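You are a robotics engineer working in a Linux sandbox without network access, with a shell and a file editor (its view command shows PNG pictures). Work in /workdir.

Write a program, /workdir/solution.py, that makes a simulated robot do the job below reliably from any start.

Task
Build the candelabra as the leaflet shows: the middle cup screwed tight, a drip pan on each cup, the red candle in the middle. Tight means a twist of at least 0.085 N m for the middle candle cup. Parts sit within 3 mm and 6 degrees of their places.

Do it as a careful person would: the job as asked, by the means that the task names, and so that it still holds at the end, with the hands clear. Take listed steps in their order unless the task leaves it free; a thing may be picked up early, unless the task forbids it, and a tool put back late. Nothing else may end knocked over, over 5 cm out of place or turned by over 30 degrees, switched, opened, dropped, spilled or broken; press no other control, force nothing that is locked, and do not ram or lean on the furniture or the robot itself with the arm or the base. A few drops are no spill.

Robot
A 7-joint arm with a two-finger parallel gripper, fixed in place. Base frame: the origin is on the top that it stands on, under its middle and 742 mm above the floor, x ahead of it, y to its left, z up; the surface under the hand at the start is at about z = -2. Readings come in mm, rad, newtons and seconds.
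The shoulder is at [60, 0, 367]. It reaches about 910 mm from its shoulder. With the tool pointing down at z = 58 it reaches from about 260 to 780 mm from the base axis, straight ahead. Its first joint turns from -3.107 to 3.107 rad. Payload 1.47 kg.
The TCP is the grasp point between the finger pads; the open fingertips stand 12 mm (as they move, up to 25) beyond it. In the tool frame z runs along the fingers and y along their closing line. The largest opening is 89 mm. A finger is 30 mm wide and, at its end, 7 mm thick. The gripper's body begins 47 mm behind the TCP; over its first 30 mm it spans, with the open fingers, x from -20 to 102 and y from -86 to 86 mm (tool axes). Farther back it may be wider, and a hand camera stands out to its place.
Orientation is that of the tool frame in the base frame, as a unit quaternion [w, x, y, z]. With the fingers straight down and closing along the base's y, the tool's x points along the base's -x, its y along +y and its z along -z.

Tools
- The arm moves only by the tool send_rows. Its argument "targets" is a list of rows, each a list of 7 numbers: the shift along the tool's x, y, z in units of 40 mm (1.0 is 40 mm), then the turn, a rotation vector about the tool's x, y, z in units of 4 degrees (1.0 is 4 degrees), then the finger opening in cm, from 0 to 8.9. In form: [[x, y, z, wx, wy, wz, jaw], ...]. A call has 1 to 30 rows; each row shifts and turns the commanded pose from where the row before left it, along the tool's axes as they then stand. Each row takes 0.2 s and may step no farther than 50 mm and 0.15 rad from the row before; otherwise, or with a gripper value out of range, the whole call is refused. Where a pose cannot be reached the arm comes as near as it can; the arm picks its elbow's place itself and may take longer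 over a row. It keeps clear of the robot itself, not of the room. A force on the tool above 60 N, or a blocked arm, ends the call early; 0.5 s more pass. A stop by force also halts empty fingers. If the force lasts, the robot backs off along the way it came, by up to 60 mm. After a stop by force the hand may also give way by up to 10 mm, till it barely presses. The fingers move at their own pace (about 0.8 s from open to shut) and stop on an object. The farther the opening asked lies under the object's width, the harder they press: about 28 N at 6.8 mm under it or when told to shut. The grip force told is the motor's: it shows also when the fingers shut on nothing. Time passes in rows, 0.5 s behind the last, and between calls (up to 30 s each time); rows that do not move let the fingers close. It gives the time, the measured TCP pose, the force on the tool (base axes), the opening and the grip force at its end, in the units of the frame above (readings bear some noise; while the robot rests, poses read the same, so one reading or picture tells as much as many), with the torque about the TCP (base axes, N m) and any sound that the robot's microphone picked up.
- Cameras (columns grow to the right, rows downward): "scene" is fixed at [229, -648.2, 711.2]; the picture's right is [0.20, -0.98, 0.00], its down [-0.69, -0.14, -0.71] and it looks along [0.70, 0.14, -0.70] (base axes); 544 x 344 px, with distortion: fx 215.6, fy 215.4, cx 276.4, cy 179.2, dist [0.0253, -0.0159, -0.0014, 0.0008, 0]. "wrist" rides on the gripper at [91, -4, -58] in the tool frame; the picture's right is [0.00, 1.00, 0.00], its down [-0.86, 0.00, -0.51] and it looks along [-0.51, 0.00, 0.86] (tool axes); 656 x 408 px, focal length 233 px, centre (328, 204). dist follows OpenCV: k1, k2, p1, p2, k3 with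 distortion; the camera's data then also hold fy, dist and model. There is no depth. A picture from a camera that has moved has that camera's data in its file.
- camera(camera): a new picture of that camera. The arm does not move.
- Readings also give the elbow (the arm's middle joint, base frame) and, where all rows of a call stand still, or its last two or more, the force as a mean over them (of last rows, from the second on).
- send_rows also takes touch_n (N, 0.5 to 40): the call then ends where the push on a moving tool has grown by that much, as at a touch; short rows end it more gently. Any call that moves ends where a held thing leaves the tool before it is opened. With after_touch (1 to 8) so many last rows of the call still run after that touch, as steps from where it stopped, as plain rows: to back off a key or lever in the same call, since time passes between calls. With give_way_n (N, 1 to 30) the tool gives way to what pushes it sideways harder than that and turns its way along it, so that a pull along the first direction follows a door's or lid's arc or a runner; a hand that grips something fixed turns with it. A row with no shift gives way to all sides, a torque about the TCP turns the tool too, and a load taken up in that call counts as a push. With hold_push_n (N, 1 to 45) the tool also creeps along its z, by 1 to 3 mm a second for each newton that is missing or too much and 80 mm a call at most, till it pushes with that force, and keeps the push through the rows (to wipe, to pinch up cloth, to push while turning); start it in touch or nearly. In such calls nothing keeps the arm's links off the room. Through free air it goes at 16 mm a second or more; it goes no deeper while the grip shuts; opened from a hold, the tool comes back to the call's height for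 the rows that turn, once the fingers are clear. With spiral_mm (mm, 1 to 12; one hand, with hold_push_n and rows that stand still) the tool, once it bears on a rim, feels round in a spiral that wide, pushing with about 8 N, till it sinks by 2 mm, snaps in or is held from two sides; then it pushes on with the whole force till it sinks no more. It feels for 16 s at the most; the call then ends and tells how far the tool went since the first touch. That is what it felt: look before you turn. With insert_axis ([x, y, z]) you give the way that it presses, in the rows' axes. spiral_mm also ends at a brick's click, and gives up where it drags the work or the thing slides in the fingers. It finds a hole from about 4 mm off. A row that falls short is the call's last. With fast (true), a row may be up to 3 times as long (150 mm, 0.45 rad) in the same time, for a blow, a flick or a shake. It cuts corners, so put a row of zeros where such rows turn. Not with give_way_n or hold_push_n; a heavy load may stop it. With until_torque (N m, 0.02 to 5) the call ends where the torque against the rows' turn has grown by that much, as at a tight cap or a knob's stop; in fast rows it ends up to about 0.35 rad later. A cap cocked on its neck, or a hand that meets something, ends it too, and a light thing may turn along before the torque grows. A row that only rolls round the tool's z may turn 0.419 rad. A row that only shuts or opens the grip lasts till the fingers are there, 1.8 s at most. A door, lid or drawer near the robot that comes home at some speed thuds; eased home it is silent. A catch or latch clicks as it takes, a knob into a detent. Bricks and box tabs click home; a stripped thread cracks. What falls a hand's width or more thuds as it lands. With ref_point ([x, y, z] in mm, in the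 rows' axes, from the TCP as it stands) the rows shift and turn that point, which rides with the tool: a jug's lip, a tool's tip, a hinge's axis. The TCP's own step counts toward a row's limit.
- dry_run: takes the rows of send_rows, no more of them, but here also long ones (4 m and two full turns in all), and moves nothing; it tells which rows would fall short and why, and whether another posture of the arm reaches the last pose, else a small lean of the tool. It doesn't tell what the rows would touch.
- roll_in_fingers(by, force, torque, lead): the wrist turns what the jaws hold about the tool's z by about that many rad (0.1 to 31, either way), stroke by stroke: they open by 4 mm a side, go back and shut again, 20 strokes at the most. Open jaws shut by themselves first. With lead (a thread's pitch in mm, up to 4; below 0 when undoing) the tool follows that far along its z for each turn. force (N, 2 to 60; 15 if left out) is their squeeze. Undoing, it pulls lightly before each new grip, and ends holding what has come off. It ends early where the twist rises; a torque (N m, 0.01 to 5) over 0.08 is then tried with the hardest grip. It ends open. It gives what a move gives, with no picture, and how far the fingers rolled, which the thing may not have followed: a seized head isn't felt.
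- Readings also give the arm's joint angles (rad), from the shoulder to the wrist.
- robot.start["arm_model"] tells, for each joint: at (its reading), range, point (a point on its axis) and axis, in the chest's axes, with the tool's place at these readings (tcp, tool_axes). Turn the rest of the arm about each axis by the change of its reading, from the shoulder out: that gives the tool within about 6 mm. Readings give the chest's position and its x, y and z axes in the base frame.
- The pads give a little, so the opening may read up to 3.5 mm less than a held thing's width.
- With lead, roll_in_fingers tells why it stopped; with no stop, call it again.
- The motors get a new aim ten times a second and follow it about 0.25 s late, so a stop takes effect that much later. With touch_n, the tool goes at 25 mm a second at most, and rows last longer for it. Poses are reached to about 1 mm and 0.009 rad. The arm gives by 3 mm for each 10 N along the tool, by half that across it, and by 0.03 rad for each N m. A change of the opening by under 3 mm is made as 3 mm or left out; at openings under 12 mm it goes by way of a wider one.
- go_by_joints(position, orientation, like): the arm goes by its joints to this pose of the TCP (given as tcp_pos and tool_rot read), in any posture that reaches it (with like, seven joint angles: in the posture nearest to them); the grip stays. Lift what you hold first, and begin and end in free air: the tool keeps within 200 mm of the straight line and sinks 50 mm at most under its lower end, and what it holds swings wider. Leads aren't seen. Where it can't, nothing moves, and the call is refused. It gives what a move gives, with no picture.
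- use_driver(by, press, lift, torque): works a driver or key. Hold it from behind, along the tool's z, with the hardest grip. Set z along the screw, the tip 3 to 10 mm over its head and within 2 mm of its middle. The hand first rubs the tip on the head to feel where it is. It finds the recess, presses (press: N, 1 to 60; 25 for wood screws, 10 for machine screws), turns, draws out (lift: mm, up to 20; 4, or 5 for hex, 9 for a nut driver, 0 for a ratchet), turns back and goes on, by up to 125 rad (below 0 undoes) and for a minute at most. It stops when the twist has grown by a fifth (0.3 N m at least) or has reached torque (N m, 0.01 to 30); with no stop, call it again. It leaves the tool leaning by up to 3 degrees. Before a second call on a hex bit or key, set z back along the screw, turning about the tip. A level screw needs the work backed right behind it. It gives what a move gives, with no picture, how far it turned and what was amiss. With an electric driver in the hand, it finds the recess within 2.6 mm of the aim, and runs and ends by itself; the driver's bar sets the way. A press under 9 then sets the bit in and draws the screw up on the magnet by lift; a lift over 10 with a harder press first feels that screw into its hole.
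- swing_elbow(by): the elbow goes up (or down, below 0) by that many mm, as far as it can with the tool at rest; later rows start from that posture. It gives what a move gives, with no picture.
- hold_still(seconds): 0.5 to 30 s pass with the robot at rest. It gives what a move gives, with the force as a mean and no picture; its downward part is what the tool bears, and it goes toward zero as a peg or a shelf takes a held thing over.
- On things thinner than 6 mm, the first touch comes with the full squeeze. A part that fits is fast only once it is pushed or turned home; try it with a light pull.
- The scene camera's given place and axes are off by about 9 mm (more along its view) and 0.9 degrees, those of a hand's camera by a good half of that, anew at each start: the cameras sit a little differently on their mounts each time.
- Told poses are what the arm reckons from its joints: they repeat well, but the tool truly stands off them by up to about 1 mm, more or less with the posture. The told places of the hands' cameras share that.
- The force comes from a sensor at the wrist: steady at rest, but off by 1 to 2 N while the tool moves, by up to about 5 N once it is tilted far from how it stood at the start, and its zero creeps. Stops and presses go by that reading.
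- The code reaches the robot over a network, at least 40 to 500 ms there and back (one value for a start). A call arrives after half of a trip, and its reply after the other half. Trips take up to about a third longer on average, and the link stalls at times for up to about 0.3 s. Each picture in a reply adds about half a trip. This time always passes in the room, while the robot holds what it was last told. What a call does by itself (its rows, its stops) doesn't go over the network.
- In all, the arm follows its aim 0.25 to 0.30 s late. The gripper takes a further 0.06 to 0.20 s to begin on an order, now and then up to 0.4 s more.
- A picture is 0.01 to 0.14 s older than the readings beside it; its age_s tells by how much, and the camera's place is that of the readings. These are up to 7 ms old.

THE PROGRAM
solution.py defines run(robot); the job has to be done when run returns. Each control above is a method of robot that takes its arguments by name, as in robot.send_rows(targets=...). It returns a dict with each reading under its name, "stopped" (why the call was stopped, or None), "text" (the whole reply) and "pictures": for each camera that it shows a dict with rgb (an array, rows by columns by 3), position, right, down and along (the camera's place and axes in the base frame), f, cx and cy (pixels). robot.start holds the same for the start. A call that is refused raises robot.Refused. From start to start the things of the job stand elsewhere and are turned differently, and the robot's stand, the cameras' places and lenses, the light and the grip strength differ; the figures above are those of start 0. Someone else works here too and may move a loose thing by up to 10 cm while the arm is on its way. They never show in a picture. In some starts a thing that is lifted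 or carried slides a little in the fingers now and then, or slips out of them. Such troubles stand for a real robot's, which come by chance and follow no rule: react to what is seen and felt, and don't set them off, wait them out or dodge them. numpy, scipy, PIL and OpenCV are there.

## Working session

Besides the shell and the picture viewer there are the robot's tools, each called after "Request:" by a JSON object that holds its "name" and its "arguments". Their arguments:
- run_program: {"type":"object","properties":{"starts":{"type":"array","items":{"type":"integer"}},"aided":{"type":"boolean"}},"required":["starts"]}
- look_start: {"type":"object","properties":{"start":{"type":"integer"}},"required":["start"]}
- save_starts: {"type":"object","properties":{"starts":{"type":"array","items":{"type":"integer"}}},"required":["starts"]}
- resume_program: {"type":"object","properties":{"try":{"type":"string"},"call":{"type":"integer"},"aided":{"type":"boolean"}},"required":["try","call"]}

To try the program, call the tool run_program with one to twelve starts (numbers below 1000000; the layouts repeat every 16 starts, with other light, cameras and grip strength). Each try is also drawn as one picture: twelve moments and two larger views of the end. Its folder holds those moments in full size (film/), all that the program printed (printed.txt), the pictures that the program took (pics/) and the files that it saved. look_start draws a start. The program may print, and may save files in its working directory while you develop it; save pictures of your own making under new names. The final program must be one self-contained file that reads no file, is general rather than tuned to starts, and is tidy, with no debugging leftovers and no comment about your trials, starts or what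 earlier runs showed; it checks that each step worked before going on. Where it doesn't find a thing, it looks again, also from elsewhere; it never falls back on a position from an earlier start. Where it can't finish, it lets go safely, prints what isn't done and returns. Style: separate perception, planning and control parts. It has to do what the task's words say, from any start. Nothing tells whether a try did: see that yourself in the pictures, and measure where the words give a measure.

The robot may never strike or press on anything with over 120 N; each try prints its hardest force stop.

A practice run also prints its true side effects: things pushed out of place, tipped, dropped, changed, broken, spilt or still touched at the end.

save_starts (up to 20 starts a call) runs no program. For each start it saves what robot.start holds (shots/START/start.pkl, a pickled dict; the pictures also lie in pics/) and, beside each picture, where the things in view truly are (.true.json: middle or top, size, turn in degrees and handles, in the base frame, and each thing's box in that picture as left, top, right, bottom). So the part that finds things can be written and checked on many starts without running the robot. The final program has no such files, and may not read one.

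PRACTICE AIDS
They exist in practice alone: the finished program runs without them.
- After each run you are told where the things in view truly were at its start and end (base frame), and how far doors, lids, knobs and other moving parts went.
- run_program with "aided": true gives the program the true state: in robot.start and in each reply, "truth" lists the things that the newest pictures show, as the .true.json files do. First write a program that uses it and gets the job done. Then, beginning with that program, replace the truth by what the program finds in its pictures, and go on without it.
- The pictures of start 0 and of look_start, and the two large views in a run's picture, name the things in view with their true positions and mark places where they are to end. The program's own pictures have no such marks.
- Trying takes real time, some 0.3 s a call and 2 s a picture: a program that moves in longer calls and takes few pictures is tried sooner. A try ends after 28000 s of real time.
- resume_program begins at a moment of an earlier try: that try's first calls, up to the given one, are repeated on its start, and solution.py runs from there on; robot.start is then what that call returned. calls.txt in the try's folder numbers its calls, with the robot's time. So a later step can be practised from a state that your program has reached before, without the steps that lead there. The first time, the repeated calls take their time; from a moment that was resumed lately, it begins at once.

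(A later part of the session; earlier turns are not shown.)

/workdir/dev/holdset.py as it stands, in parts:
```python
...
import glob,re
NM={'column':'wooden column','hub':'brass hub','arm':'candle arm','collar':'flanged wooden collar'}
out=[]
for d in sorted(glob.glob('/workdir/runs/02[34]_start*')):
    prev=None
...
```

```bash
cd /workdir; cat dev/debug.py; grep -n "roll" runs/024_start13/log.txt | cut -c1-420 | head -12; grep -n "roll" runs/024_start12/log.txt | cut -c1-420 | head; grep -h "out of reach" runs/02[34]*/log.txt | cut -c1-330 | head -5
```

```text
# ---------------- development hooks ----------------
import pickle, time, os, sys, traceback, io
np.set_printoptions(suppress=True, linewidth=200, precision=2)
_LOG = None
def log(*a):
    global _LOG
    _LOG = _LOG or open('log.txt', 'w')
    print(f'[{D.calls}]', *a, file=_LOG, flush=True)
class D:
    calls = 0; truth = []; views = 0; t0 = time.time(); last = None
_STATIC = [FOOT, COLUMN, HUB, ARM, COLLAR, CUP, PAN, *CANDLES, BLOCK, RACK, LEAFLET, STAND, *SEATS]
_STATIC += [g for s in _STATIC[:9] for g in s.grips]
class _P(pickle.Pickler):
    def persistent_id(s, o):
        if isinstance(o, Spy): return 'robot'
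        if isinstance(o, (Shape, Seat, Body, Grip)):
            for i, x in enumerate(_STATIC):
                if x is o: return str(i)
    def reducer_override(s, o):
        if type(o).__name__ in globals() and globals()[type(o).__name__] is type(o) and type(o).__module__ == Body.__module__:
            d = {k: v for k, v in vars(o).items() if k not in ('image', 'colours', 'clear', 'features', 'surface', 'distance_table')}
            if 'known_grasps' in d: d['known_grasps'] = {}
            return eval, (f'__new_{type(o).__name__}',), d
        return NotImplemented
class _U(pickle.Unpickler):
    robot = None
    def persistent_load(s, i): return s.robot if i == 'robot' else _STATIC[int(i)]
    def find_class(s, m, n):
        if n == 'eval': return lambda name: object.__new__(globals()[name[6:]])
        return super().find_class(m, n)
def dump(o, f):
    with open(f, 'wb') as h: _P(h).dump(o)
def undump(f, robot=None):
    u = _U(open(f, 'rb')); u.robot = robot; return u.load()
class Spy:
    def __init__(s, r): s.r = r; s.start = r.start; s.Refused = r.Refused; D.truth = r.start.get('truth', [])
    def __getattr__(s, n):
        def f(**k):
            try: o = getattr(s.r, n)(**k)
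            except s.Refused as e: log('REFUSED', n, e); raise
            D.calls += 1
            if n == 'camera': D.truth = o.get('truth', []); return o
            x = ''
            if n == 'go_by_joints': x = f"dq={abs(np.array(k['like']) - o['joint angles']).max():.2f} dp={norm(np.array(k['position']) - o['tcp_pos']):.1f}"
            elif n == 'send_rows': x = f"n={len(k['targets'])} sum={np.sum(k['targets'], 0)[:3] * 40} { {a: b for a, b in k.items() if a != 'targets'} or ''}"
            elif n != 'hold_still': x = str(k)
            extra = {a: b for a, b in o.items() if a[:4] not in ('join', 'mean', 'stop') and a not in ('stopped', 'text', 'clock', 'tcp_pos', 'tool_rot', 'ft_force', 'torque', 'gripper_width', 'gripper_force', 'joint angles', 'elbow', 'pictures', 'truth', 'chest position', 'chest axes')}
            log('   ', n[:4], x, f"t={o['clock']:.0f} p={np.array(o['tcp_pos'])} F={np.array(o['ft_force'])} w={o['gripper_width']} Tz={o['torque'][2]}", (o['stopped'] or '').replace('the force on the tool changed by as much as was asked; the commanded pose now lies on the row', 'TOUCH')[:150], extra or '', o['text'] if n == 'roll_in_fingers' or 'spiral_mm' in k else '')
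            return o
        return f
def vs_truth(b):
    if not D.truth: return ''
    t = min(D.truth, key=lambda t: norm(b.middle - t['centre']))
    return f"| {t['name']} err={b.middle - t['centre']} tilt={t['tilt']} yaw={t['yaw']}" if norm(b.middle - t['centre']) < 30 else ''
def show(o):
    if isinstance(o, Body): return f"<{o.shape.name} {o.middle} s={o.scale:.3f} tilt={np.degrees(angle_between(o.axis, Z)):.1f} yaw={np.degrees(yaw_of(o.pose[:3, 0])):.1f} {vs_truth(o)}>"
    if isinstance(o, Seat): return o.name
    if isinstance(o, View): return f'v{o.number}'
    if isinstance(o, Goals): return f'goals{len(o.poses)}'
    if isinstance(o, Pick): return f"Pick(cost={o.cost:.1f} grip={o.grip.place[:3, 3]} at={o.grasp[:3, 3]} z={o.grasp[:3, 2]} x={o.grasp[:3, 0]} way={o.manner.way} room={o.manner.room} {o.manner.lengthwise} {'seat' if o.goals.seats else 'table'})"
    if isinstance(o, (list, tuple)): return '[' + ' '.join(map(show, o)) + ']'
    if isinstance(o, np.ndarray) and o.shape == (4, 4): return f'P{o[:3, 3]}'
    if isinstance(o, np.ndarray) and o.size > 8: return '~'
    if isinstance(o, float): return f'{o:.2f}'
    return str(o)
def trace(cls, *names, after=None, args=True):
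    for n in names:
        if not hasattr(cls, n): continue
        def w(s, *a, _f=getattr(cls, n), _n=n, **k):
            t = time.process_time()
            try: r = _f(s, *a, **k)
            except Setback as e: log(_n, 'SETBACK', e); raise
            t = time.process_time() - t
            log(_n, show(a) if args else '', '->', show(r), after(s, *a) if after else '', f'cpu={t:.1f}' if t > 1 else '')
            return r
        setattr(cls, n, w)
def _view(s, _f=Observer.view):
    v = _f(s); v.number = D.views; D.views += 1; D.last = v
    os.makedirs('v', exist_ok=True); dump((v, s.scene, s.arm.hold, D.truth), f'v/{v.number}.pkl'); log('view', v.number)
    return v
Observer.view = _view
trace(Scene, 'update', 'find_work', 'forget_moved')
trace(Scene, 'search', after=lambda s, *a: f'missing={[x.name for x in s.missing()]}', args=False)
trace(Scene, 'follow_work', 'measure_foot', after=lambda s, *a: show(s.foot))
trace(Scene, 'follow_seat', after=lambda s, seat, *a: show(s.seat_pose(seat)))
def _over(s, seat, views, *a, _f=Scene.part_over):
    p = _f(s, seat, views, *a)
    if p:
        q = p.at(s.seat_pose(seat)); log('SEAT', seat.name, len(views), f'share={Agreement(p, views, s.near(p.middle, [s.mounted.get(seat)])).share:.2f} misfit={s.misfit(seat, p):.2f} off={(p.middle - q.middle) @ q.pose[:3, :3]} deg={np.degrees(angle_between(p.axis, q.axis)):.1f}', vs_truth(p))
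    else: log('SEAT', seat.name, len(views), None)
    return p
Scene.part_over = _over
def _follow(s, v, *a, _f=Hold.follow):
    p = s.part.pose; r = _f(s, v, *a); log('hold', show(r), f'seen={Agreement(s.body(v.tool), [v], *a).seen:.0f}', 'moved', (s.part.pose - p)[:3, 3], 'deg', np.degrees(rotvec_of(s.part.pose @ inverse(p))), show(s.body(v.tool))); return r
Hold.follow = _follow
trace(Planner, 'pick', args=False)
trace(Handler, 'grasp', 'release', 'put_down', 'insert', 'screw', 'tighten', 'run_down', args=False)
trace(Handler, 'lower', after=lambda s, pose, g, f, *a: f'at {f} N dev={((s.arm.held.position - pose[:3, 3]) * [1, 1, 0] @ pose[:3, :3])[:2]} rel={((s.arm.held.position - s.scene.foot.position) * [1, 1, 0] @ pose[:3, :3])[:2]}', args=False)
trace(Observer, 'review', 'search', 'find_work', 'confirm', args=False)
trace(Builder, 'fetch', 'deliver', args=False)
def _advance(s, _f=Builder.advance):
    log('=== advance', show(s.scene.open_seats()[:1]), f'real={time.time() - D.t0:.0f} cpu={time.process_time():.0f}'); keep, s.observer.survey_views = s.observer.survey_views, []
    dump(s, f'v/state{D.calls}.pkl'); s.observer.survey_views = keep
    return _f(s)
Builder.advance = _advance
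_run = run
def run(robot):
    try: _run(Spy(robot))
    except Exception as e: log(traceback.format_exc()); print('CRASH', repr(e))
def resume(robot, path):
    r = Spy(robot); b = undump(path, r); b.observer.survey = lambda: None
    b.observer.survey = int; b.arm.rest(); return b
1152:[750]     roll {'by': 15, 'force': 20, 'torque': 0.1275, 'lead': 1.0258080904803557} t=1350 p=[377.3 361.8 157.9] F=[ 0.7 -0.4  0.8] w=44.0 Tz=0.0  {'fingers rolled': 14.992, 'strokes': 6} clock: 1350.0
1164:fingers rolled: 14.992
1166:[751]     roll {'by': 15, 'force': 20, 'torque': 0.1275, 'lead': 1.0258080904803557} t=1390 p=[377.8 361.4 157.4] F=[ 0.2 -0.4  1. ] w=28.4 Tz=0.01 the arm has no room for the strokes {'fingers rolled': 4.014, 'strokes': 8} clock: 1390.0
1177:fingers rolled: 4.014
1200:[771]     roll {'by': 15, 'force': 20, 'torque': 0.1275, 'lead': 1.0258080904803557} t=1424 p=[377.9 361.4 157.2] F=[ 0.1 -0.6  1.2] w=28.4 Tz=0.02 the arm has no room for the strokes {'fingers rolled': 0.0, 'strokes': 3} clock: 1424.1
1211:fingers rolled: 0.0
1234:[791]     roll {'by': 15, 'force': 20, 'torque': 0.1275, 'lead': 1.0258080904803557} t=1456 p=[377.9 361.4 157. ] F=[ 0.3 -0.6  1.2] w=28.4 Tz=0.01 the arm has no room for the strokes {'fingers rolled': 0.0, 'strokes': 3} clock: 1456.4
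1245:fingers rolled: 0.0
1268:[811]     roll {'by': 15, 'force': 20, 'torque': 0.1275, 'lead': 1.0258080904803557} t=1489 p=[377.9 361.4 156.8] F=[ 0.2 -0.6  1. ] w=28.0 Tz=0.01 the arm has no room for the strokes {'fingers rolled': 0.0, 'strokes': 3} clock: 1489.2
1279:fingers rolled: 0.0
1302:[831]     roll {'by': 15, 'force': 20, 'torque': 0.1275, 'lead': 1.0258080904803557} t=1526 p=[377.9 361.6 156.5] F=[ 0.3 -0.5  1.3] w=28.0 Tz=0.02 the arm has no room for the strokes {'fingers rolled': 0.0, 'strokes': 3} clock: 1525.9
1313:fingers rolled: 0.0
993:[642]     roll {'by': 15, 'force': 20, 'torque': 0.1275, 'lead': 1.007196466192724} t=1301 p=[561.   -2.4 164.7] F=[ 0.1 -0.3 -0.2] w=42.7 Tz=-0.01  {'fingers rolled': 14.992, 'strokes': 6} clock: 1300.9
1005:fingers rolled: 14.992
1007:[643]     roll {'by': 15, 'force': 20, 'torque': 0.1275, 'lead': 1.007196466192724} t=1363 p=[560.1  -4.  161.1] F=[ 0.  -0.3 -0.1] w=41.6 Tz=0.0  {'fingers rolled': 14.992, 'strokes': 6} clock: 1363.0
1019:fingers rolled: 14.992
1021:[644]     roll {'by': 15, 'force': 20, 'torque': 0.1275, 'lead': 1.007196466192724} t=1390 p=[560.1  -2.9 160.2] F=[-0.1 -0.4  0. ] w=41.6 Tz=0.0 the twist at the wrist rose to the torque asked for {'fingers rolled': 3.508, 'strokes': 4} clock: 1390.5
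1033:fingers rolled: 3.508
[853]     send n=11 sum=[  0.08   0.16 -63.59]  t=1547 p=[377.9 361.6 156.4] F=[ 0.3 -0.4  1.5] w=28.0 Tz=0.02  {'out of reach, approached as far as the arm can': "row 1 (row 1: the arm would meet the robot's body; short by 6.0 mm and 0.0 rad)"} 
[949]     send n=30 sum=[92.56 -4.41 14.02]  t=1776 p=[-246.9  307.9  400.7] F=[ 0.5 -0.1  1.3] w=19.2 Tz=0.03  {'out of reach, approached as far as the arm can': "row 7 (row 7: the arm would meet the robot's body; short by 3.0 mm and 0.017 rad)"} 
```

```bash
cd /workdir; cat dev/t18.py; cat dev/sum.py; cat dev/lg.sh
```

```text
from t17 import *
import glob
def sim(s):
    if isinstance(s,str):
        b=undump(s);S,P,K=b.scene,b.planner,b.planner.kinematics;S.mark_tabletop();s=s.split('/')[-3]
    else:
        S=scene(s);K=Kinematics(start(s));P=Planner(K,S)
    lib.log=lambda *a:0
    out=[];t0=time.process_time();q=np.zeros(7);worst=0
    def handle(part,seats,n):
        nonlocal worst
        part=S.replace(part,P.squared_up(part));t=time.process_time();pk=P.choose_pick(part,seats,n);worst=max(worst,time.process_time()-t)
        tl=round(np.degrees(angle_between(part.axis,Z)));nm=part.shape.name.split()[-1][:4]+(f'{tl}' if tl>5 else '')
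        if not pk: out.append(f'{nm}:NONE');return None,part
        tool=part.pose@pk.grasp;h=Hold(part.at(inverse(pk.grasp)),pk.grip);S.replace(part,None)
        if pk.goals.seats:
            c,g,sp=P.placing(h,pk.goals,q);S.mounted[seats[g]]=part.at(pk.goals.poses[g]@sp)
            if pk.cost>2.5 or part.shape is ARM: out.append(f"{nm}{'c' if part.shape is ARM and pk.grip.round else ''}:{pk.cost:.1f}")
            return True,None
        pose=P.resting_place(h,tool,q);out.append(f'{nm}>({pk.cost:.0f})')
        if pose is None: out.append('NOREST');return None,S.replace(None,part)
        return False,S.replace(None,part.at(pose))
    while seats:=S.open_seats():
        if seats[0].shape is ARM:
            for p in P.under_arms() if S.lying(ARM) else []: out.append('*');handle(p,[],1)
        parts=sorted(S.lying(seats[0].shape),key=P.room_beside_arms);done=False
        for part in parts:
            for n in range(1,5):
                done,part=handle(part,seats,n)
                if done is not False: break
            if done: break
        if not done:
            if parts: S.replace(part,None);out.append('FAIL')
            S.mounted[seats[0]]=Body(seats[0].shape,S.seat_pose(seats[0]),S.foot.scale)
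    print(s,' '.join(out),f'cpu={time.process_time()-t0:.0f}/{worst:.0f}',flush=True)
if __name__=='__main__': pmap(sim,[int(a) if a.isdigit() else a for a in sys.argv[1:]] or STARTS)
import sys,re,glob
full='-f' in sys.argv
for d in sorted(x for a in sys.argv[1:] if a[0]!='-' for x in glob.glob(f'/workdir/runs/{a}*')):
    out=[];lows=[];seat='';mis={};last='';n=0
    for l in open(d+'/log.txt'):
        m=re.match(r'\[(\d+)\] (\S*) ?(.*)',l)
        if not m:
            out.append(l.strip()[:150]) if 'Error' in l or l.startswith('  File') else 0;continue
        n,k,r=int(m[1]),m[2],m[3]
        if k=='===': seat=re.search(r'\[(.*?)\]',r)[1];last=r.split('] ')[-1]
        elif k=='lower' and 'SETBACK' not in r: w=r.split();lows.append(f'{float(w[1]):.1f}'+{'1.5':'','2.8':"'"}.get(w[3],'"'))
        elif 'SETBACK' in r and k in('fetch','deliver','confirm','review','search','find_work'): (out.append(f'\n  !{n} {r[8:]} {" ".join(lows)};') if not out or r[8:] not in out[-1] else 0);lows=[]
        elif k=='insert' and 'SETBACK' not in r:
            out.append(f'{seat.split(" on")[0].split()[-1][:4]}'+(f'@{n}({" ".join(lows)})' if full or len(lows)>2 else '')+('' if 'True' in r else ' UNREACHABLE'));lows=[]
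        elif k=='put_down' and 'SETBACK' not in r: out.append('>'+(lows[-1] if abs(float(lows[-1]))>2 else ''));lows=[]
        elif k=='SEAT':
            m=re.search(r'misfit=(\S+)',r)
            if not m or float(m[1])>.8: out.append(f'[{n} {r[:60]}]')
        elif k in('tighten',) or k=='search' and 'missing' not in r or k=='review': out.append(f'{k}@{n}'+(r[3:] if k=='tighten' else ''))
    print(d.split('/')[-1],n,last.split()[0],':',re.sub(r'(\b\w+ )\1+',lambda m:m[1].strip()+f'*{m[0].count(m[1])} ',' '.join(out)+' ').replace('True   ','T '))
#!/bin/bash
# lg.sh run from to [pattern] [width]
awk -v a=$2 -v b=$3 '{n=substr($1,2)+0} n>=a&&n<=b' /workdir/runs/$1/log.txt | grep -E "${4:-.}" | grep -v "\]     hold" | cut -c1-${5:-230}
```

```bash
cd /workdir; for r in 024_start13 024_start12 024_start2 024_start9 023_start7; do echo $r; grep -A14 "roll {" runs/$r/log.txt | grep -E "joint angles|elbow|strokes:" | head -9 | tr '\n' ' ' | sed 's/strokes: \([0-9]*\)/s\1\n/g; s/joint angles//g'; done; dev/lg.sh 024_start13 728 752 'lower|go_b|send|hold ' 170 | tail -14
```

```text
024_start13
: [1.204, 0.325, -0.361, 2.185, 0.206, 0.667, 2.339] elbow: [128.1, 124.0, 629.0] s6
 : [2.026, 0.88, -1.302, 2.114, 1.042, 1.044, 3.058] elbow: [1.9, 233.2, 543.1] s8
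 : [2.026, 0.881, -1.302, 2.114, 1.042, 1.044, 3.067] elbow: [1.9, 233.2, 543.1] s3
 024_start12
: [0.585, 0.419, -0.614, 2.087, 0.351, 0.747, 2.318] elbow: [209.1, 62.0, 617.0] s6
 : [0.466, 0.398, -0.496, 2.093, 0.304, 0.733, 1.66] elbow: [210.9, 48.0, 619.1] s6
 : [0.356, 0.379, -0.379, 2.098, 0.241, 0.716, 1.248] elbow: [210.9, 34.9, 620.9] s4
 024_start2
: [-0.093, 0.379, -0.754, 2.199, 0.41, 0.71, 2.208] elbow: [199.9, -49.2, 625.0] s6
 : [-0.19, 0.349, -0.654, 2.204, 0.346, 0.696, 1.559] elbow: [190.9, -57.9, 628.0] s6
 : [-0.361, 0.316, -0.48, 2.204, 0.239, 0.682, 0.534] elbow: [178.1, -70.9, 631.0] s5
 024_start9
: [0.262, 0.096, -0.185, 2.501, 0.028, 0.545, 2.482] elbow: [138.9, 11.1, 653.8] s6
 : [0.18, 0.101, -0.103, 2.498, 0.019, 0.543, 1.789] elbow: [141.1, 8.9, 653.0] s6
 : [0.044, 0.106, 0.03, 2.503, -0.014, 0.525, 0.068] elbow: [143.0, 5.0, 653.0] s7
 023_start7
: [0.031, -0.08, 0.218, 2.71, 0.045, 0.504, 2.464] elbow: [87.0, 11.8, 662.9] s6
 : [0.04, -0.08, 0.215, 2.726, 0.04, 0.48, 1.768] elbow: [87.0, 11.8, 662.9] s6
 : [0.122, -0.079, 0.134, 2.726, 0.012, 0.478, 0.316] elbow: [88.0, 11.1, 663.1] s4
 [731]     send n=8 sum=[ 0.04 -0.22 29.99] {'touch_n': 4.0} t=1275 p=[497.1 211.7  57. ] F=[ 0.9 -0.5  1.1] w=44.0 Tz=0.01   
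[734]     send n=8 sum=[ 0.04 -0.35 30.  ] {'touch_n': 4.0} t=1278 p=[497.  211.4  27.7] F=[ 0.6 -0.8  0.8] w=44.0 Tz=0.0   
[735]     send n=1 sum=[ 0.  0. -0.]  t=1279 p=[496.9 211.6  27.8] F=[ 0.3 -0.3  1.1] w=28.4 Tz=0.0   
[736]     send n=15 sum=[ -0.07   0.39 -60.  ] {'touch_n': 11.0} t=1283 p=[496.7 212.   87.6] F=[ 0.4 -0.8 -0.3] w=28.4 Tz=0.01   
[738] hold 0.90 seen=198 moved [ 0.01 -0.02  0.17] deg [ 0.04  0.44 -0.04] <middle cup [497.45 211.62  69.56] s=1.026 tilt=0.7 yaw=25.8 >
[739]     go_b dq=0.02 dp=0.6 t=1285 p=[497.2 212.1 180.2] F=[ 0.8 -0.5 -0.1] w=28.4 Tz=0.01   
[740]     go_b dq=0.04 dp=0.9 t=1286 p=[376.1 362.4 220.3] F=[ 1.  -0.2 -0.2] w=28.4 Tz=0.0   
[742] hold 0.92 seen=196 moved [ 0.03 -0.01 -0.08] deg [ 0.02 -0.06  0.  ] <middle cup [377.09 361.87 202.16] s=1.026 tilt=0.2 yaw=45.4 >
[743]     send n=10 sum=[ 0.45 -0.23 45.15] {'touch_n': 2.8} t=1290 p=[376.9 361.7 175.3] F=[ 1.  -0.7 -0.1] w=28.4 Tz=0.01   
[745] hold 0.92 seen=196 moved [ 0.06 -0.    0.02] deg [0.02 0.11 0.  ] <middle cup [377.28 361.8  156.89] s=1.026 tilt=0.3 yaw=45.4 >
[746]     send n=2 sum=[ 0.04 -0.15  6.97] {'touch_n': 2.8} t=1292 p=[376.9 361.6 168.4] F=[ 0.4 -0.6 -0.3] w=28.4 Tz=0.01   
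[747]     send n=30 sum=[ 0.14 -0.03 18.89] {'touch_n': 1.5} t=1296 p=[376.6 361.6 160.1] F=[-0.7 -0.1 -0.5] w=28.4 Tz=0.01 stopped in row 16: TOUCH's line, as far along 
[747] lower  -> 7.44 at 1.5 N dev=[-0.15 -0.42] rel=[-0.15 -0.42] 
[749] hold 0.90 seen=196 moved [ 0.16  0.   -0.03] deg [-0.01  0.23  0.  ] <middle cup [376.83 361.97 142.32] s=1.026 tilt=0.5 yaw=45.4 >
```

```bash
cd /workdir; python3 dev/sum.py 023 024 | grep -oE "[a-z]+@[0-9]+\([^)]*\)" | awk '{ if (NF>4) print }' | cut -c1-200 | head -30
```

```text
arm@256(25.9 8.7' 8.3" 8.3" 9.8" -1.3")
colu@143(94.9 86.6" 86.6" 86.5" 86.7" 82.1" 81.8" 80.4" 80.0" 79.6" 79.5" 79.1" 79.0" 78.1" 88.0 73.2" 70.8" -1.2")
coll@567(23.4 23.2" 23.1" 23.0" 23.4 23.3" 23.2" 23.1" 24.2 24.0" 23.5 23.3" 23.3" 23.1" 24.9 24.1" 24.5 23.1" -0.3")
arm@371(27.4 27.9 29.0 28.8 29.1 27.3 0.4')
colu@110(99.8 90.6" 90.5" 90.3" 90.2" 73.3" 72.8" 72.3" -1.1")
hub@174(62.5 62.0" 62.5 62.6" 62.6 0.7")
arm@399(28.4 28.1 28.6 28.5 28.5 27.7 26.8 26.6' 0.5')
arm@462(26.1 22.6' 22.2' 19.4' 15.4" -0.9")
coll@484(23.2 23.1" 23.1" 23.0" 0.1)
arm@491(26.8 26.4 28.7 28.4 28.9 24.5 0.5')
arm@652(23.7 23.3' 23.5' 24.1 23.5' -0.6')
arm@411(25.8 26.6 27.1 26.8 27.2 24.5 0.6')
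```

```bash
cd /workdir; for k in "colu@143" "coll@567" "arm@399" "arm@491" "arm@371"; do python3 dev/sum.py 023 024 | tr '\n' ' ' | sed 's/02[34]_start/\n&/g' | grep "$k" | cut -c1-12; done; r=$(python3 dev/sum.py 023 024 | grep "colu@143" | cut -d' ' -f1); dev/lg.sh $r 105 143 'lower|send|\] hold|follow_work' 200 | sed 's/stopped in.*//; s/sum=.*p=/p=/' | cut -c1-190 | head -48
```

```text
024_start1 5
024_start1 5
024_start13 
024_start3 1
024_start10 awk: warning: escape sequence `\]' treated as plain `]'
awk: cmd. line:1: hold|follow_work
awk: cmd. line:1:      ^ syntax error
```

```bash
cd /workdir; dev/lg.sh 024_start1 112 143 'lower|send' 260 | sed 's/stopped in.*//; s/n=.*p=/p=/; s/ w=.*//' | cut -c1-100 | paste - - | head -24; dev/lg.sh 024_start1 525 567 'lower| hold 0' 260 | cut -c1-230 | sed 's/seen.*<//'
```

```text
[112]     send p=[521.2 -61.8 170.9] F=[ 0.3 -0.3  0.5]	[115]     send p=[521.8 -61.  163.7] F=[ 0.3 -0.3  0.6]
[116]     send p=[520.2 -60.9 142.5] F=[-0.2 -0.4  0.8]	[117]     send p=[520.1 -60.9 142. ] F=[ 0.3 -0.4  0.3]
[117] lower  -> 94.94 at 1.5 N dev=[-1.28 -0.2 ] rel=[-1.28 -0.2 ] 	[118]     send p=[520.1 -61.  133.7] F=[ 0.8 -0.6  0.8]
[118] lower  -> 86.62 at 6.0 N dev=[-1.22 -0.3 ] rel=[-1.22 -0.3 ] 	[119]     send p=[520.1 -61.  133.7] F=[ 0.2 -0.5  1.1]
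[119] lower  -> 86.62 at 6.0 N dev=[-1.22 -0.3 ] rel=[-1.22 -0.3 ] 	[120]     send p=[520.1 -61.  133.6] F=[ 0.  -0.5  1.1]
[120] lower  -> 86.52 at 6.0 N dev=[-1.22 -0.3 ] rel=[-1.22 -0.3 ] 	[121]     send p=[521.7 -61.  133.4] F=[ 1.8 -0.5  0.8]
[121] lower  -> 86.71 at 6.0 N dev=[-0.73 -0.37] rel=[-0.73 -0.37] 	[122]     send p=[520.7 -61.  129.2] F=[ 0.5 -0.3  0.5]
[122] lower  -> 82.14 at 6.0 N dev=[-1.29 -0.3 ] rel=[-0.69 -0.37] 	[123]     send p=[521.8 -62.1 128.9] F=[ 1.9 -0.6  0.1]
[123] lower  -> 81.81 at 6.0 N dev=[-0.04 -0.28] rel=[ 0.56 -0.35] 	[124]     send p=[521.7 -59.9 127.5] F=[ 0.7 -0.4  0.7]
[124] lower  -> 80.38 at 6.0 N dev=[-0.65 -0.42] rel=[ 0.54 -0.59] 	[125]     send p=[522.4 -60.6 127.1] F=[ 0.5 -0.7  0.9]
[125] lower  -> 79.97 at 6.0 N dev=[ 0.03 -0.28] rel=[ 1.21 -0.49] 	[126]     send p=[522.6 -61.2 126.7] F=[ 0.6 -0.1 -0.2]
[126] lower  -> 79.57 at 6.0 N dev=[0.23 0.32] rel=[1.43 0.19] 	[127]     send p=[522.6 -60.7 126.6] F=[-0.6 -0.6  1. ]
[127] lower  -> 79.49 at 6.0 N dev=[-0.64  0.06] rel=[ 1.35 -0.11] 	[128]     send p=[522.8 -60.5 126.2] F=[-0.2 -0.4  0.4]
[128] lower  -> 79.09 at 6.0 N dev=[ 0.93 -0.68] rel=[ 1.55 -0.25] 	[129]     send p=[522.9 -61.  126.1] F=[-0.6 -0.3  0.8]
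[129] lower  -> 79.05 at 6.0 N dev=[0.86 0.99] rel=[ 1.48 -0.18] 	[130]     send p=[521.7 -61.4 125.1] F=[ 1.3  0.9 -0.3]
[130] lower  -> 78.12 at 6.0 N dev=[ 0.25 -0.07] rel=[ 0.07 -0.44] 	[131]     send p=[520.8 -61.6 150.6] F=[ 0.3 -0.4  0.3]
[134]     send p=[520.7 -61.5 149.3] F=[ 0.4 -0.6  0.6]	[135]     send p=[520.1 -61.3 134. ] F=[ 0.4 -0.4  0.5]
[135] lower  -> 87.98 at 1.5 N dev=[-1.03 -0.25] rel=[-1.03 -0.25] 	[136]     send p=[519.9 -61.3 119.2] F=[ 0.  -0.5  1.3]
[136] lower  -> 73.18 at 6.0 N dev=[-1.24 -0.25] rel=[-1.24 -0.25] 	[137]     send p=[519.7 -61.6 116.9] F=[-0.7 -0.3  1.1]
[137] lower  -> 70.85 at 6.0 N dev=[-1.35 -0.55] rel=[-1.35 -0.55] 	[138]     send p=[519.7 -60.8  45.3] F=[ 1.8 -2.2  0.7]
[139]     send p=[519.9 -60.3  44.9] F=[ 0.8 -1.   1.3]	[139] lower  -> -1.16 at 6.0 N dev=[-0.65  0.46] rel=[-1.23  0.61] 
[142]     send p=[519.9 -60.3  44.8] F=[ 0.3 -0.4  0.7]	[143]     send p=[518.5 -61.8 214.7] F=[ 0.5 -0.4  0.6]
[525] lower  -> 23.38 at 1.5 N dev=[0.07 0.18] rel=[0.07 0.18] 
[526] lower  -> 23.18 at 6.0 N dev=[0.24 0.19] rel=[0.24 0.19] 
[527] lower  -> 23.08 at 6.0 N dev=[0.01 0.09] rel=[0.01 0.09] 
[528] lower  -> 22.98 at 6.0 N dev=[0.12 0.12] rel=[0.12 0.12] 
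[531] hold 0.81 collar [510.48 -59.56 126.06] s=0.969 tilt=0.2 yaw=13.8 | flanged wooden collar err=[0.48 0.44 0.06] tilt=0 yaw=44.0>
[533] lower  -> 23.43 at 1.5 N dev=[0.17 0.36] rel=[0.17 0.36] 
[534] lower  -> 23.33 at 6.0 N dev=[0.32 0.12] rel=[0.32 0.12] 
[535] lower  -> 23.23 at 6.0 N dev=[0.23 0.2 ] rel=[0.23 0.2 ] 
[536] lower  -> 23.13 at 6.0 N dev=[0.2  0.05] rel=[0.2  0.05] 
[539] hold 0.81 collar [510.14 -59.74 125.59] s=0.969 tilt=0.4 yaw=13.8 | flanged wooden collar err=[ 0.14  0.26 -0.41] tilt=0 yaw=44.0>
[541] lower  -> 24.17 at 1.5 N dev=[0.04 0.38] rel=[1.44 0.38] 
[542] lower  -> 23.97 at 6.0 N dev=[-0.16  0.42] rel=[1.24 0.42] 
[545] hold 0.83 collar [511.01 -59.67 125.39] s=0.969 tilt=0.2 yaw=13.7 | flanged wooden collar err=[0.01 0.33 0.39] tilt=0 yaw=44.0>
[547] lower  -> 23.54 at 1.5 N dev=[-0.12  0.22] rel=[ 0.58 -0.99] 
[548] lower  -> 23.34 at 6.0 N dev=[-0.31  0.27] rel=[ 0.39 -0.94] 
[549] lower  -> 23.34 at 6.0 N dev=[-0.31  0.27] rel=[ 0.39 -0.94] 
[550] lower  -> 23.14 at 6.0 N dev=[-0.41  0.3 ] rel=[ 0.29 -0.92] 
[553] hold 0.82 collar [510.56 -60.9  125.38] s=0.969 tilt=0.2 yaw=13.7 | flanged wooden collar err=[ 0.56  0.1  -0.62] tilt=0 yaw=44.0>
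[555] lower  -> 24.85 at 1.5 N dev=[0.29 0.23] rel=[0.99 1.45] 
[556] lower  -> 24.05 at 6.0 N dev=[ 0.22 -0.47] rel=[0.92 0.74] 
[559] hold 0.82 collar [510.06 -58.53 125.08] s=0.969 tilt=0.3 yaw=13.7 | flanged wooden collar err=[0.06 0.47 0.08] tilt=0 yaw=44.0>
[561] lower  -> 24.53 at 1.5 N dev=[0.24 0.39] rel=[-0.46  1.6 ] 
[562] lower  -> 23.13 at 6.0 N dev=[ 0.03 -0.58] rel=[-0.67  0.63] 
[563] lower  -> -0.28 at 6.0 N dev=[ 0.57 -0.3 ] rel=[0.06 0.35] 
[565] hold 0.78 collar [509.85 -60.09  97.61] s=0.969 tilt=0.1 yaw=13.6 | flanged wooden collar err=[-0.15 -0.09 -0.39] tilt=0 yaw=44.0>
```

```bash
cd /workdir; dev/lg.sh 024_start13 355 399 'lower| hold 0|follow_work' 290 | sed 's/seen.*<//; s/follow_work.*True//' | cut -c1-150 | tail -22;  grep -E "^\[(5[23][0-9])\] view" runs/024_start1/log.txt | tr '\n' ' '; grep -E "^\[(3[6-9][0-9])\] view" runs/024_start13/log.txt| tr '\n' ' '
```

```text
[366] hold 0.81 arm [316.67 360.76 113.78] s=1.026 tilt=1.3 yaw=-178.1 | candle arm err=[ 0.67 -0.24 -0.22] tilt=2 yaw=-178.0>
[366]  <foot [376.54 361.78  60.66] s=1.026 tilt=0.0 yaw=0.7 | candelabra foot err=[ 0.54 -0.22  0.66] tilt=0 yaw=-178.0> 
[368] lower  -> 28.11 at 1.5 N dev=[-0.01 -0.69] rel=[17.81 -0.41] 
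[371] hold 0.80 arm [316.2  359.83 113.58] s=1.026 tilt=1.7 yaw=-178.6 | candle arm err=[ 0.2  -0.17  0.58] tilt=2 yaw=-179.0>
[371]  <foot [376.7  361.63  60.66] s=1.026 tilt=0.0 yaw=0.7 | candelabra foot err=[ 0.7  -0.37  0.66] tilt=0 yaw=-178.0> 
[373] lower  -> 28.57 at 1.5 N dev=[ 0.15 -0.74] rel=[19.39 -0.44] 
[376] hold 0.79 arm [315.05 360.11 113.89] s=1.026 tilt=1.2 yaw=-178.1 | candle arm err=[ 0.05  0.11 -0.11] tilt=2 yaw=-178.0>
[376]  <foot [376.65 362.06  60.66] s=1.026 tilt=0.0 yaw=0.7 | candelabra foot err=[0.65 0.06 0.66] tilt=0 yaw=-178.0> 
[378] lower  -> 28.49 at 1.5 N dev=[0.14 0.36] rel=[18.68 -0.53] 
[381] hold 0.80 arm [315.23 361.47 114.51] s=1.026 tilt=1.7 yaw=-178.1 | candle arm err=[0.23 0.47 0.51] tilt=2 yaw=-178.0>
[381]  <foot [376.69 361.91  60.66] s=1.026 tilt=0.0 yaw=0.7 | candelabra foot err=[ 0.69 -0.09  0.66] tilt=0 yaw=-178.0> 
[383] lower  -> 28.47 at 1.5 N dev=[ 0.33 -0.16] rel=[18.87  1.39] 
[386] hold 0.82 arm [315.74 358.84 114.72] s=1.026 tilt=1.7 yaw=-178.1 | candle arm err=[ 0.74 -0.16  0.72] tilt=2 yaw=-178.0>
[386]  <foot [376.76 361.97  60.66] s=1.026 tilt=0.0 yaw=0.7 | candelabra foot err=[ 0.76 -0.03  0.66] tilt=0 yaw=-178.0> 
[388] lower  -> 27.68 at 1.5 N dev=[ 0.48 -0.16] rel=[17.64  1.4 ] 
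[391] hold 0.81 arm [316.75 358.09 114.94] s=1.026 tilt=1.7 yaw=-178.1 | candle arm err=[0.75 0.09 0.94] tilt=2 yaw=-178.0>
[391]  <foot [376.69 361.81  60.66] s=1.026 tilt=0.0 yaw=0.7 | candelabra foot err=[ 0.69 -0.19  0.66] tilt=0 yaw=-178.0> 
[393] lower  -> 26.75 at 1.5 N dev=[0.17 0.16] rel=[17.35 -0.69] 
[394] lower  -> 26.56 at 2.8 N dev=[0.01 0.18] rel=[17.19 -0.67] 
[395] lower  -> 0.46 at 2.8 N dev=[0.89 0.67] rel=[17.47 -0.13] 
[397] hold 0.83 arm [317.6  360.57  83.67] s=1.026 tilt=1.6 yaw=-178.1 | candle arm err=[ 0.6  -0.43  0.67] tilt=2 yaw=-178.0>
[397]  <foot [376.68 361.86  60.66] s=1.026 tilt=0.0 yaw=0.7 | candelabra foot err=[ 0.68 -0.14  0.66] tilt=0 yaw=-178.0> 
[522] view 108 [531] view 109 [539] view 110 [361] view 78 [366] view 79 [371] view 80 [376] view 81 [381] view 82 [386] view 83 [391] view 84 [397] view 85 
```

```bash
cd /workdir; grep -h "SEAT hub" runs/02[34]*/log.txt | cut -c1-150 | sed 's/.*SEAT hub//; s/brass hub//'; grep -h "SEAT .* arm 2" runs/024_start1[0-3]/log.txt | grep -v " on the" | cut -c1-150 | sed 's/.*SEAT//; s/candle arm//' | head -10
```

```text
 2 share=0.87 misfit=0.35 off=[0.09 0.13 0.17] deg=1.7 |  err=[ 0.76 -0.    0.11] tilt=2 yaw=98.0
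 2 share=0.86 misfit=0.29 off=[0.03 0.04 0.09] deg=1.4 |  err=[0.46 0.1  0.05] tilt=1 yaw=29.0
 2 share=0.88 misfit=0.33 off=[ 0.08 -0.04 -0.28] deg=1.6 |  err=[-0.25  0.35 -0.01] tilt=2 yaw=69.0
 2 share=0.89 misfit=0.24 off=[ 0.09 -0.15  0.24] deg=1.1 |  err=[-0.85 -0.43 -0.49] tilt=1 yaw=-35.0
 2 share=0.91 misfit=0.27 off=[-0.01  0.01 -0.26] deg=1.3 |  err=[0.06 0.55 0.58] tilt=1 yaw=44.0
 2 share=0.90 misfit=0.32 off=[ 0.01 -0.01 -0.  ] deg=1.5 |  err=[0.38 0.31 0.71] tilt=2 yaw=-158.0
 2 share=0.93 misfit=0.27 off=[-0.02 -0.11  0.  ] deg=1.3 |  err=[-0.47  0.93  0.3 ] tilt=1 yaw=44.0
 2 share=0.88 misfit=0.21 off=[0.05 0.14 0.49] deg=0.3 |  err=[0.27 1.11 0.68] tilt=0 yaw=-124.0
 2 share=0.89 misfit=0.32 off=[-0.29 -0.04 -0.7 ] deg=1.4 |  err=[ 0.77  0.01 -0.12] tilt=2 yaw=2.0
 2 share=0.85 misfit=0.29 off=[ 0.01  0.1  -0.31] deg=1.4 |  err=[-0.38 -0.57 -1.02] tilt=1 yaw=42.0
 2 share=0.83 misfit=0.38 off=[-0.13  0.13 -0.25] deg=1.8 |  err=[-0.14  0.03 -0.39] tilt=1 yaw=31.0
 2 share=0.89 misfit=0.25 off=[ 0.07 -0.08  0.03] deg=1.2 |  err=[ 0.07 -0.13 -0.17] tilt=1 yaw=176.0
 2 share=0.89 misfit=0.25 off=[-0.11  0.05 -0.35] deg=1.2 |  err=[-0.14  0.02 -0.18] tilt=1 yaw=59.0
 2 share=0.90 misfit=0.25 off=[ 0.    0.04 -0.18] deg=1.2 |  err=[ 0.09 -0.69 -1.24] tilt=1 yaw=-81.0
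 2 share=0.90 misfit=0.28 off=[ 0.01 -0.05 -0.13] deg=1.3 |  err=[-0.45 -0.02 -0.17] tilt=1 yaw=43.0
 2 share=0.90 misfit=0.34 off=[-0.03  0.02 -0.16] deg=1.6 |  err=[-1.14  0.63  0.44] tilt=1 yaw=-45.0
 fourth arm 2 share=0.86 misfit=0.26 off=[-0.11 -0.35 -0.22] deg=1.3 |  err=[0.21 0.   0.59] tilt=2 yaw=22.0
 first arm 2 share=0.88 misfit=0.30 off=[-0.32 -0.18 -0.22] deg=1.4 |  err=[0.34 0.37 1.01] tilt=2 yaw=112.0
 third arm 2 share=0.89 misfit=0.31 off=[-0.26  0.06 -0.47] deg=1.5 |  err=[0.32 0.17 0.32] tilt=1 yaw=-68.0
 second arm 2 share=0.88 misfit=0.30 off=[-0.14  0.26 -0.35] deg=1.5 |  err=[0.42 0.07 0.34] tilt=1 yaw=-158.0
 third arm 2 share=0.82 misfit=0.33 off=[-0.35 -0.1  -0.36] deg=1.6 |  err=[-0.13  0.39  0.17] tilt=2 yaw=45.0
 fourth arm 2 share=0.84 misfit=0.38 off=[-0.18 -0.11 -0.8 ] deg=1.8 |  err=[-0.56  0.27  0.19] tilt=2 yaw=135.0
 second arm 2 share=0.82 misfit=0.25 off=[-0.29  0.05  0.08] deg=1.2 |  err=[-0.49  1.27  0.73] tilt=1 yaw=-45.0
 first arm 2 share=0.84 misfit=0.36 off=[-0.33  0.2  -0.39] deg=1.7 |  err=[-0.04  0.59  0.71] tilt=1 yaw=-135.0
 second arm 2 share=0.80 misfit=0.28 off=[-0.06  0.05 -0.5 ] deg=1.4 |  err=[-0.62  0.06  0.39] tilt=2 yaw=54.0
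 first arm 2 share=0.78 misfit=0.35 off=[-0.13  0.09 -0.25] deg=1.7 |  err=[-0.86  1.17  1.09] tilt=1 yaw=-37.0
```

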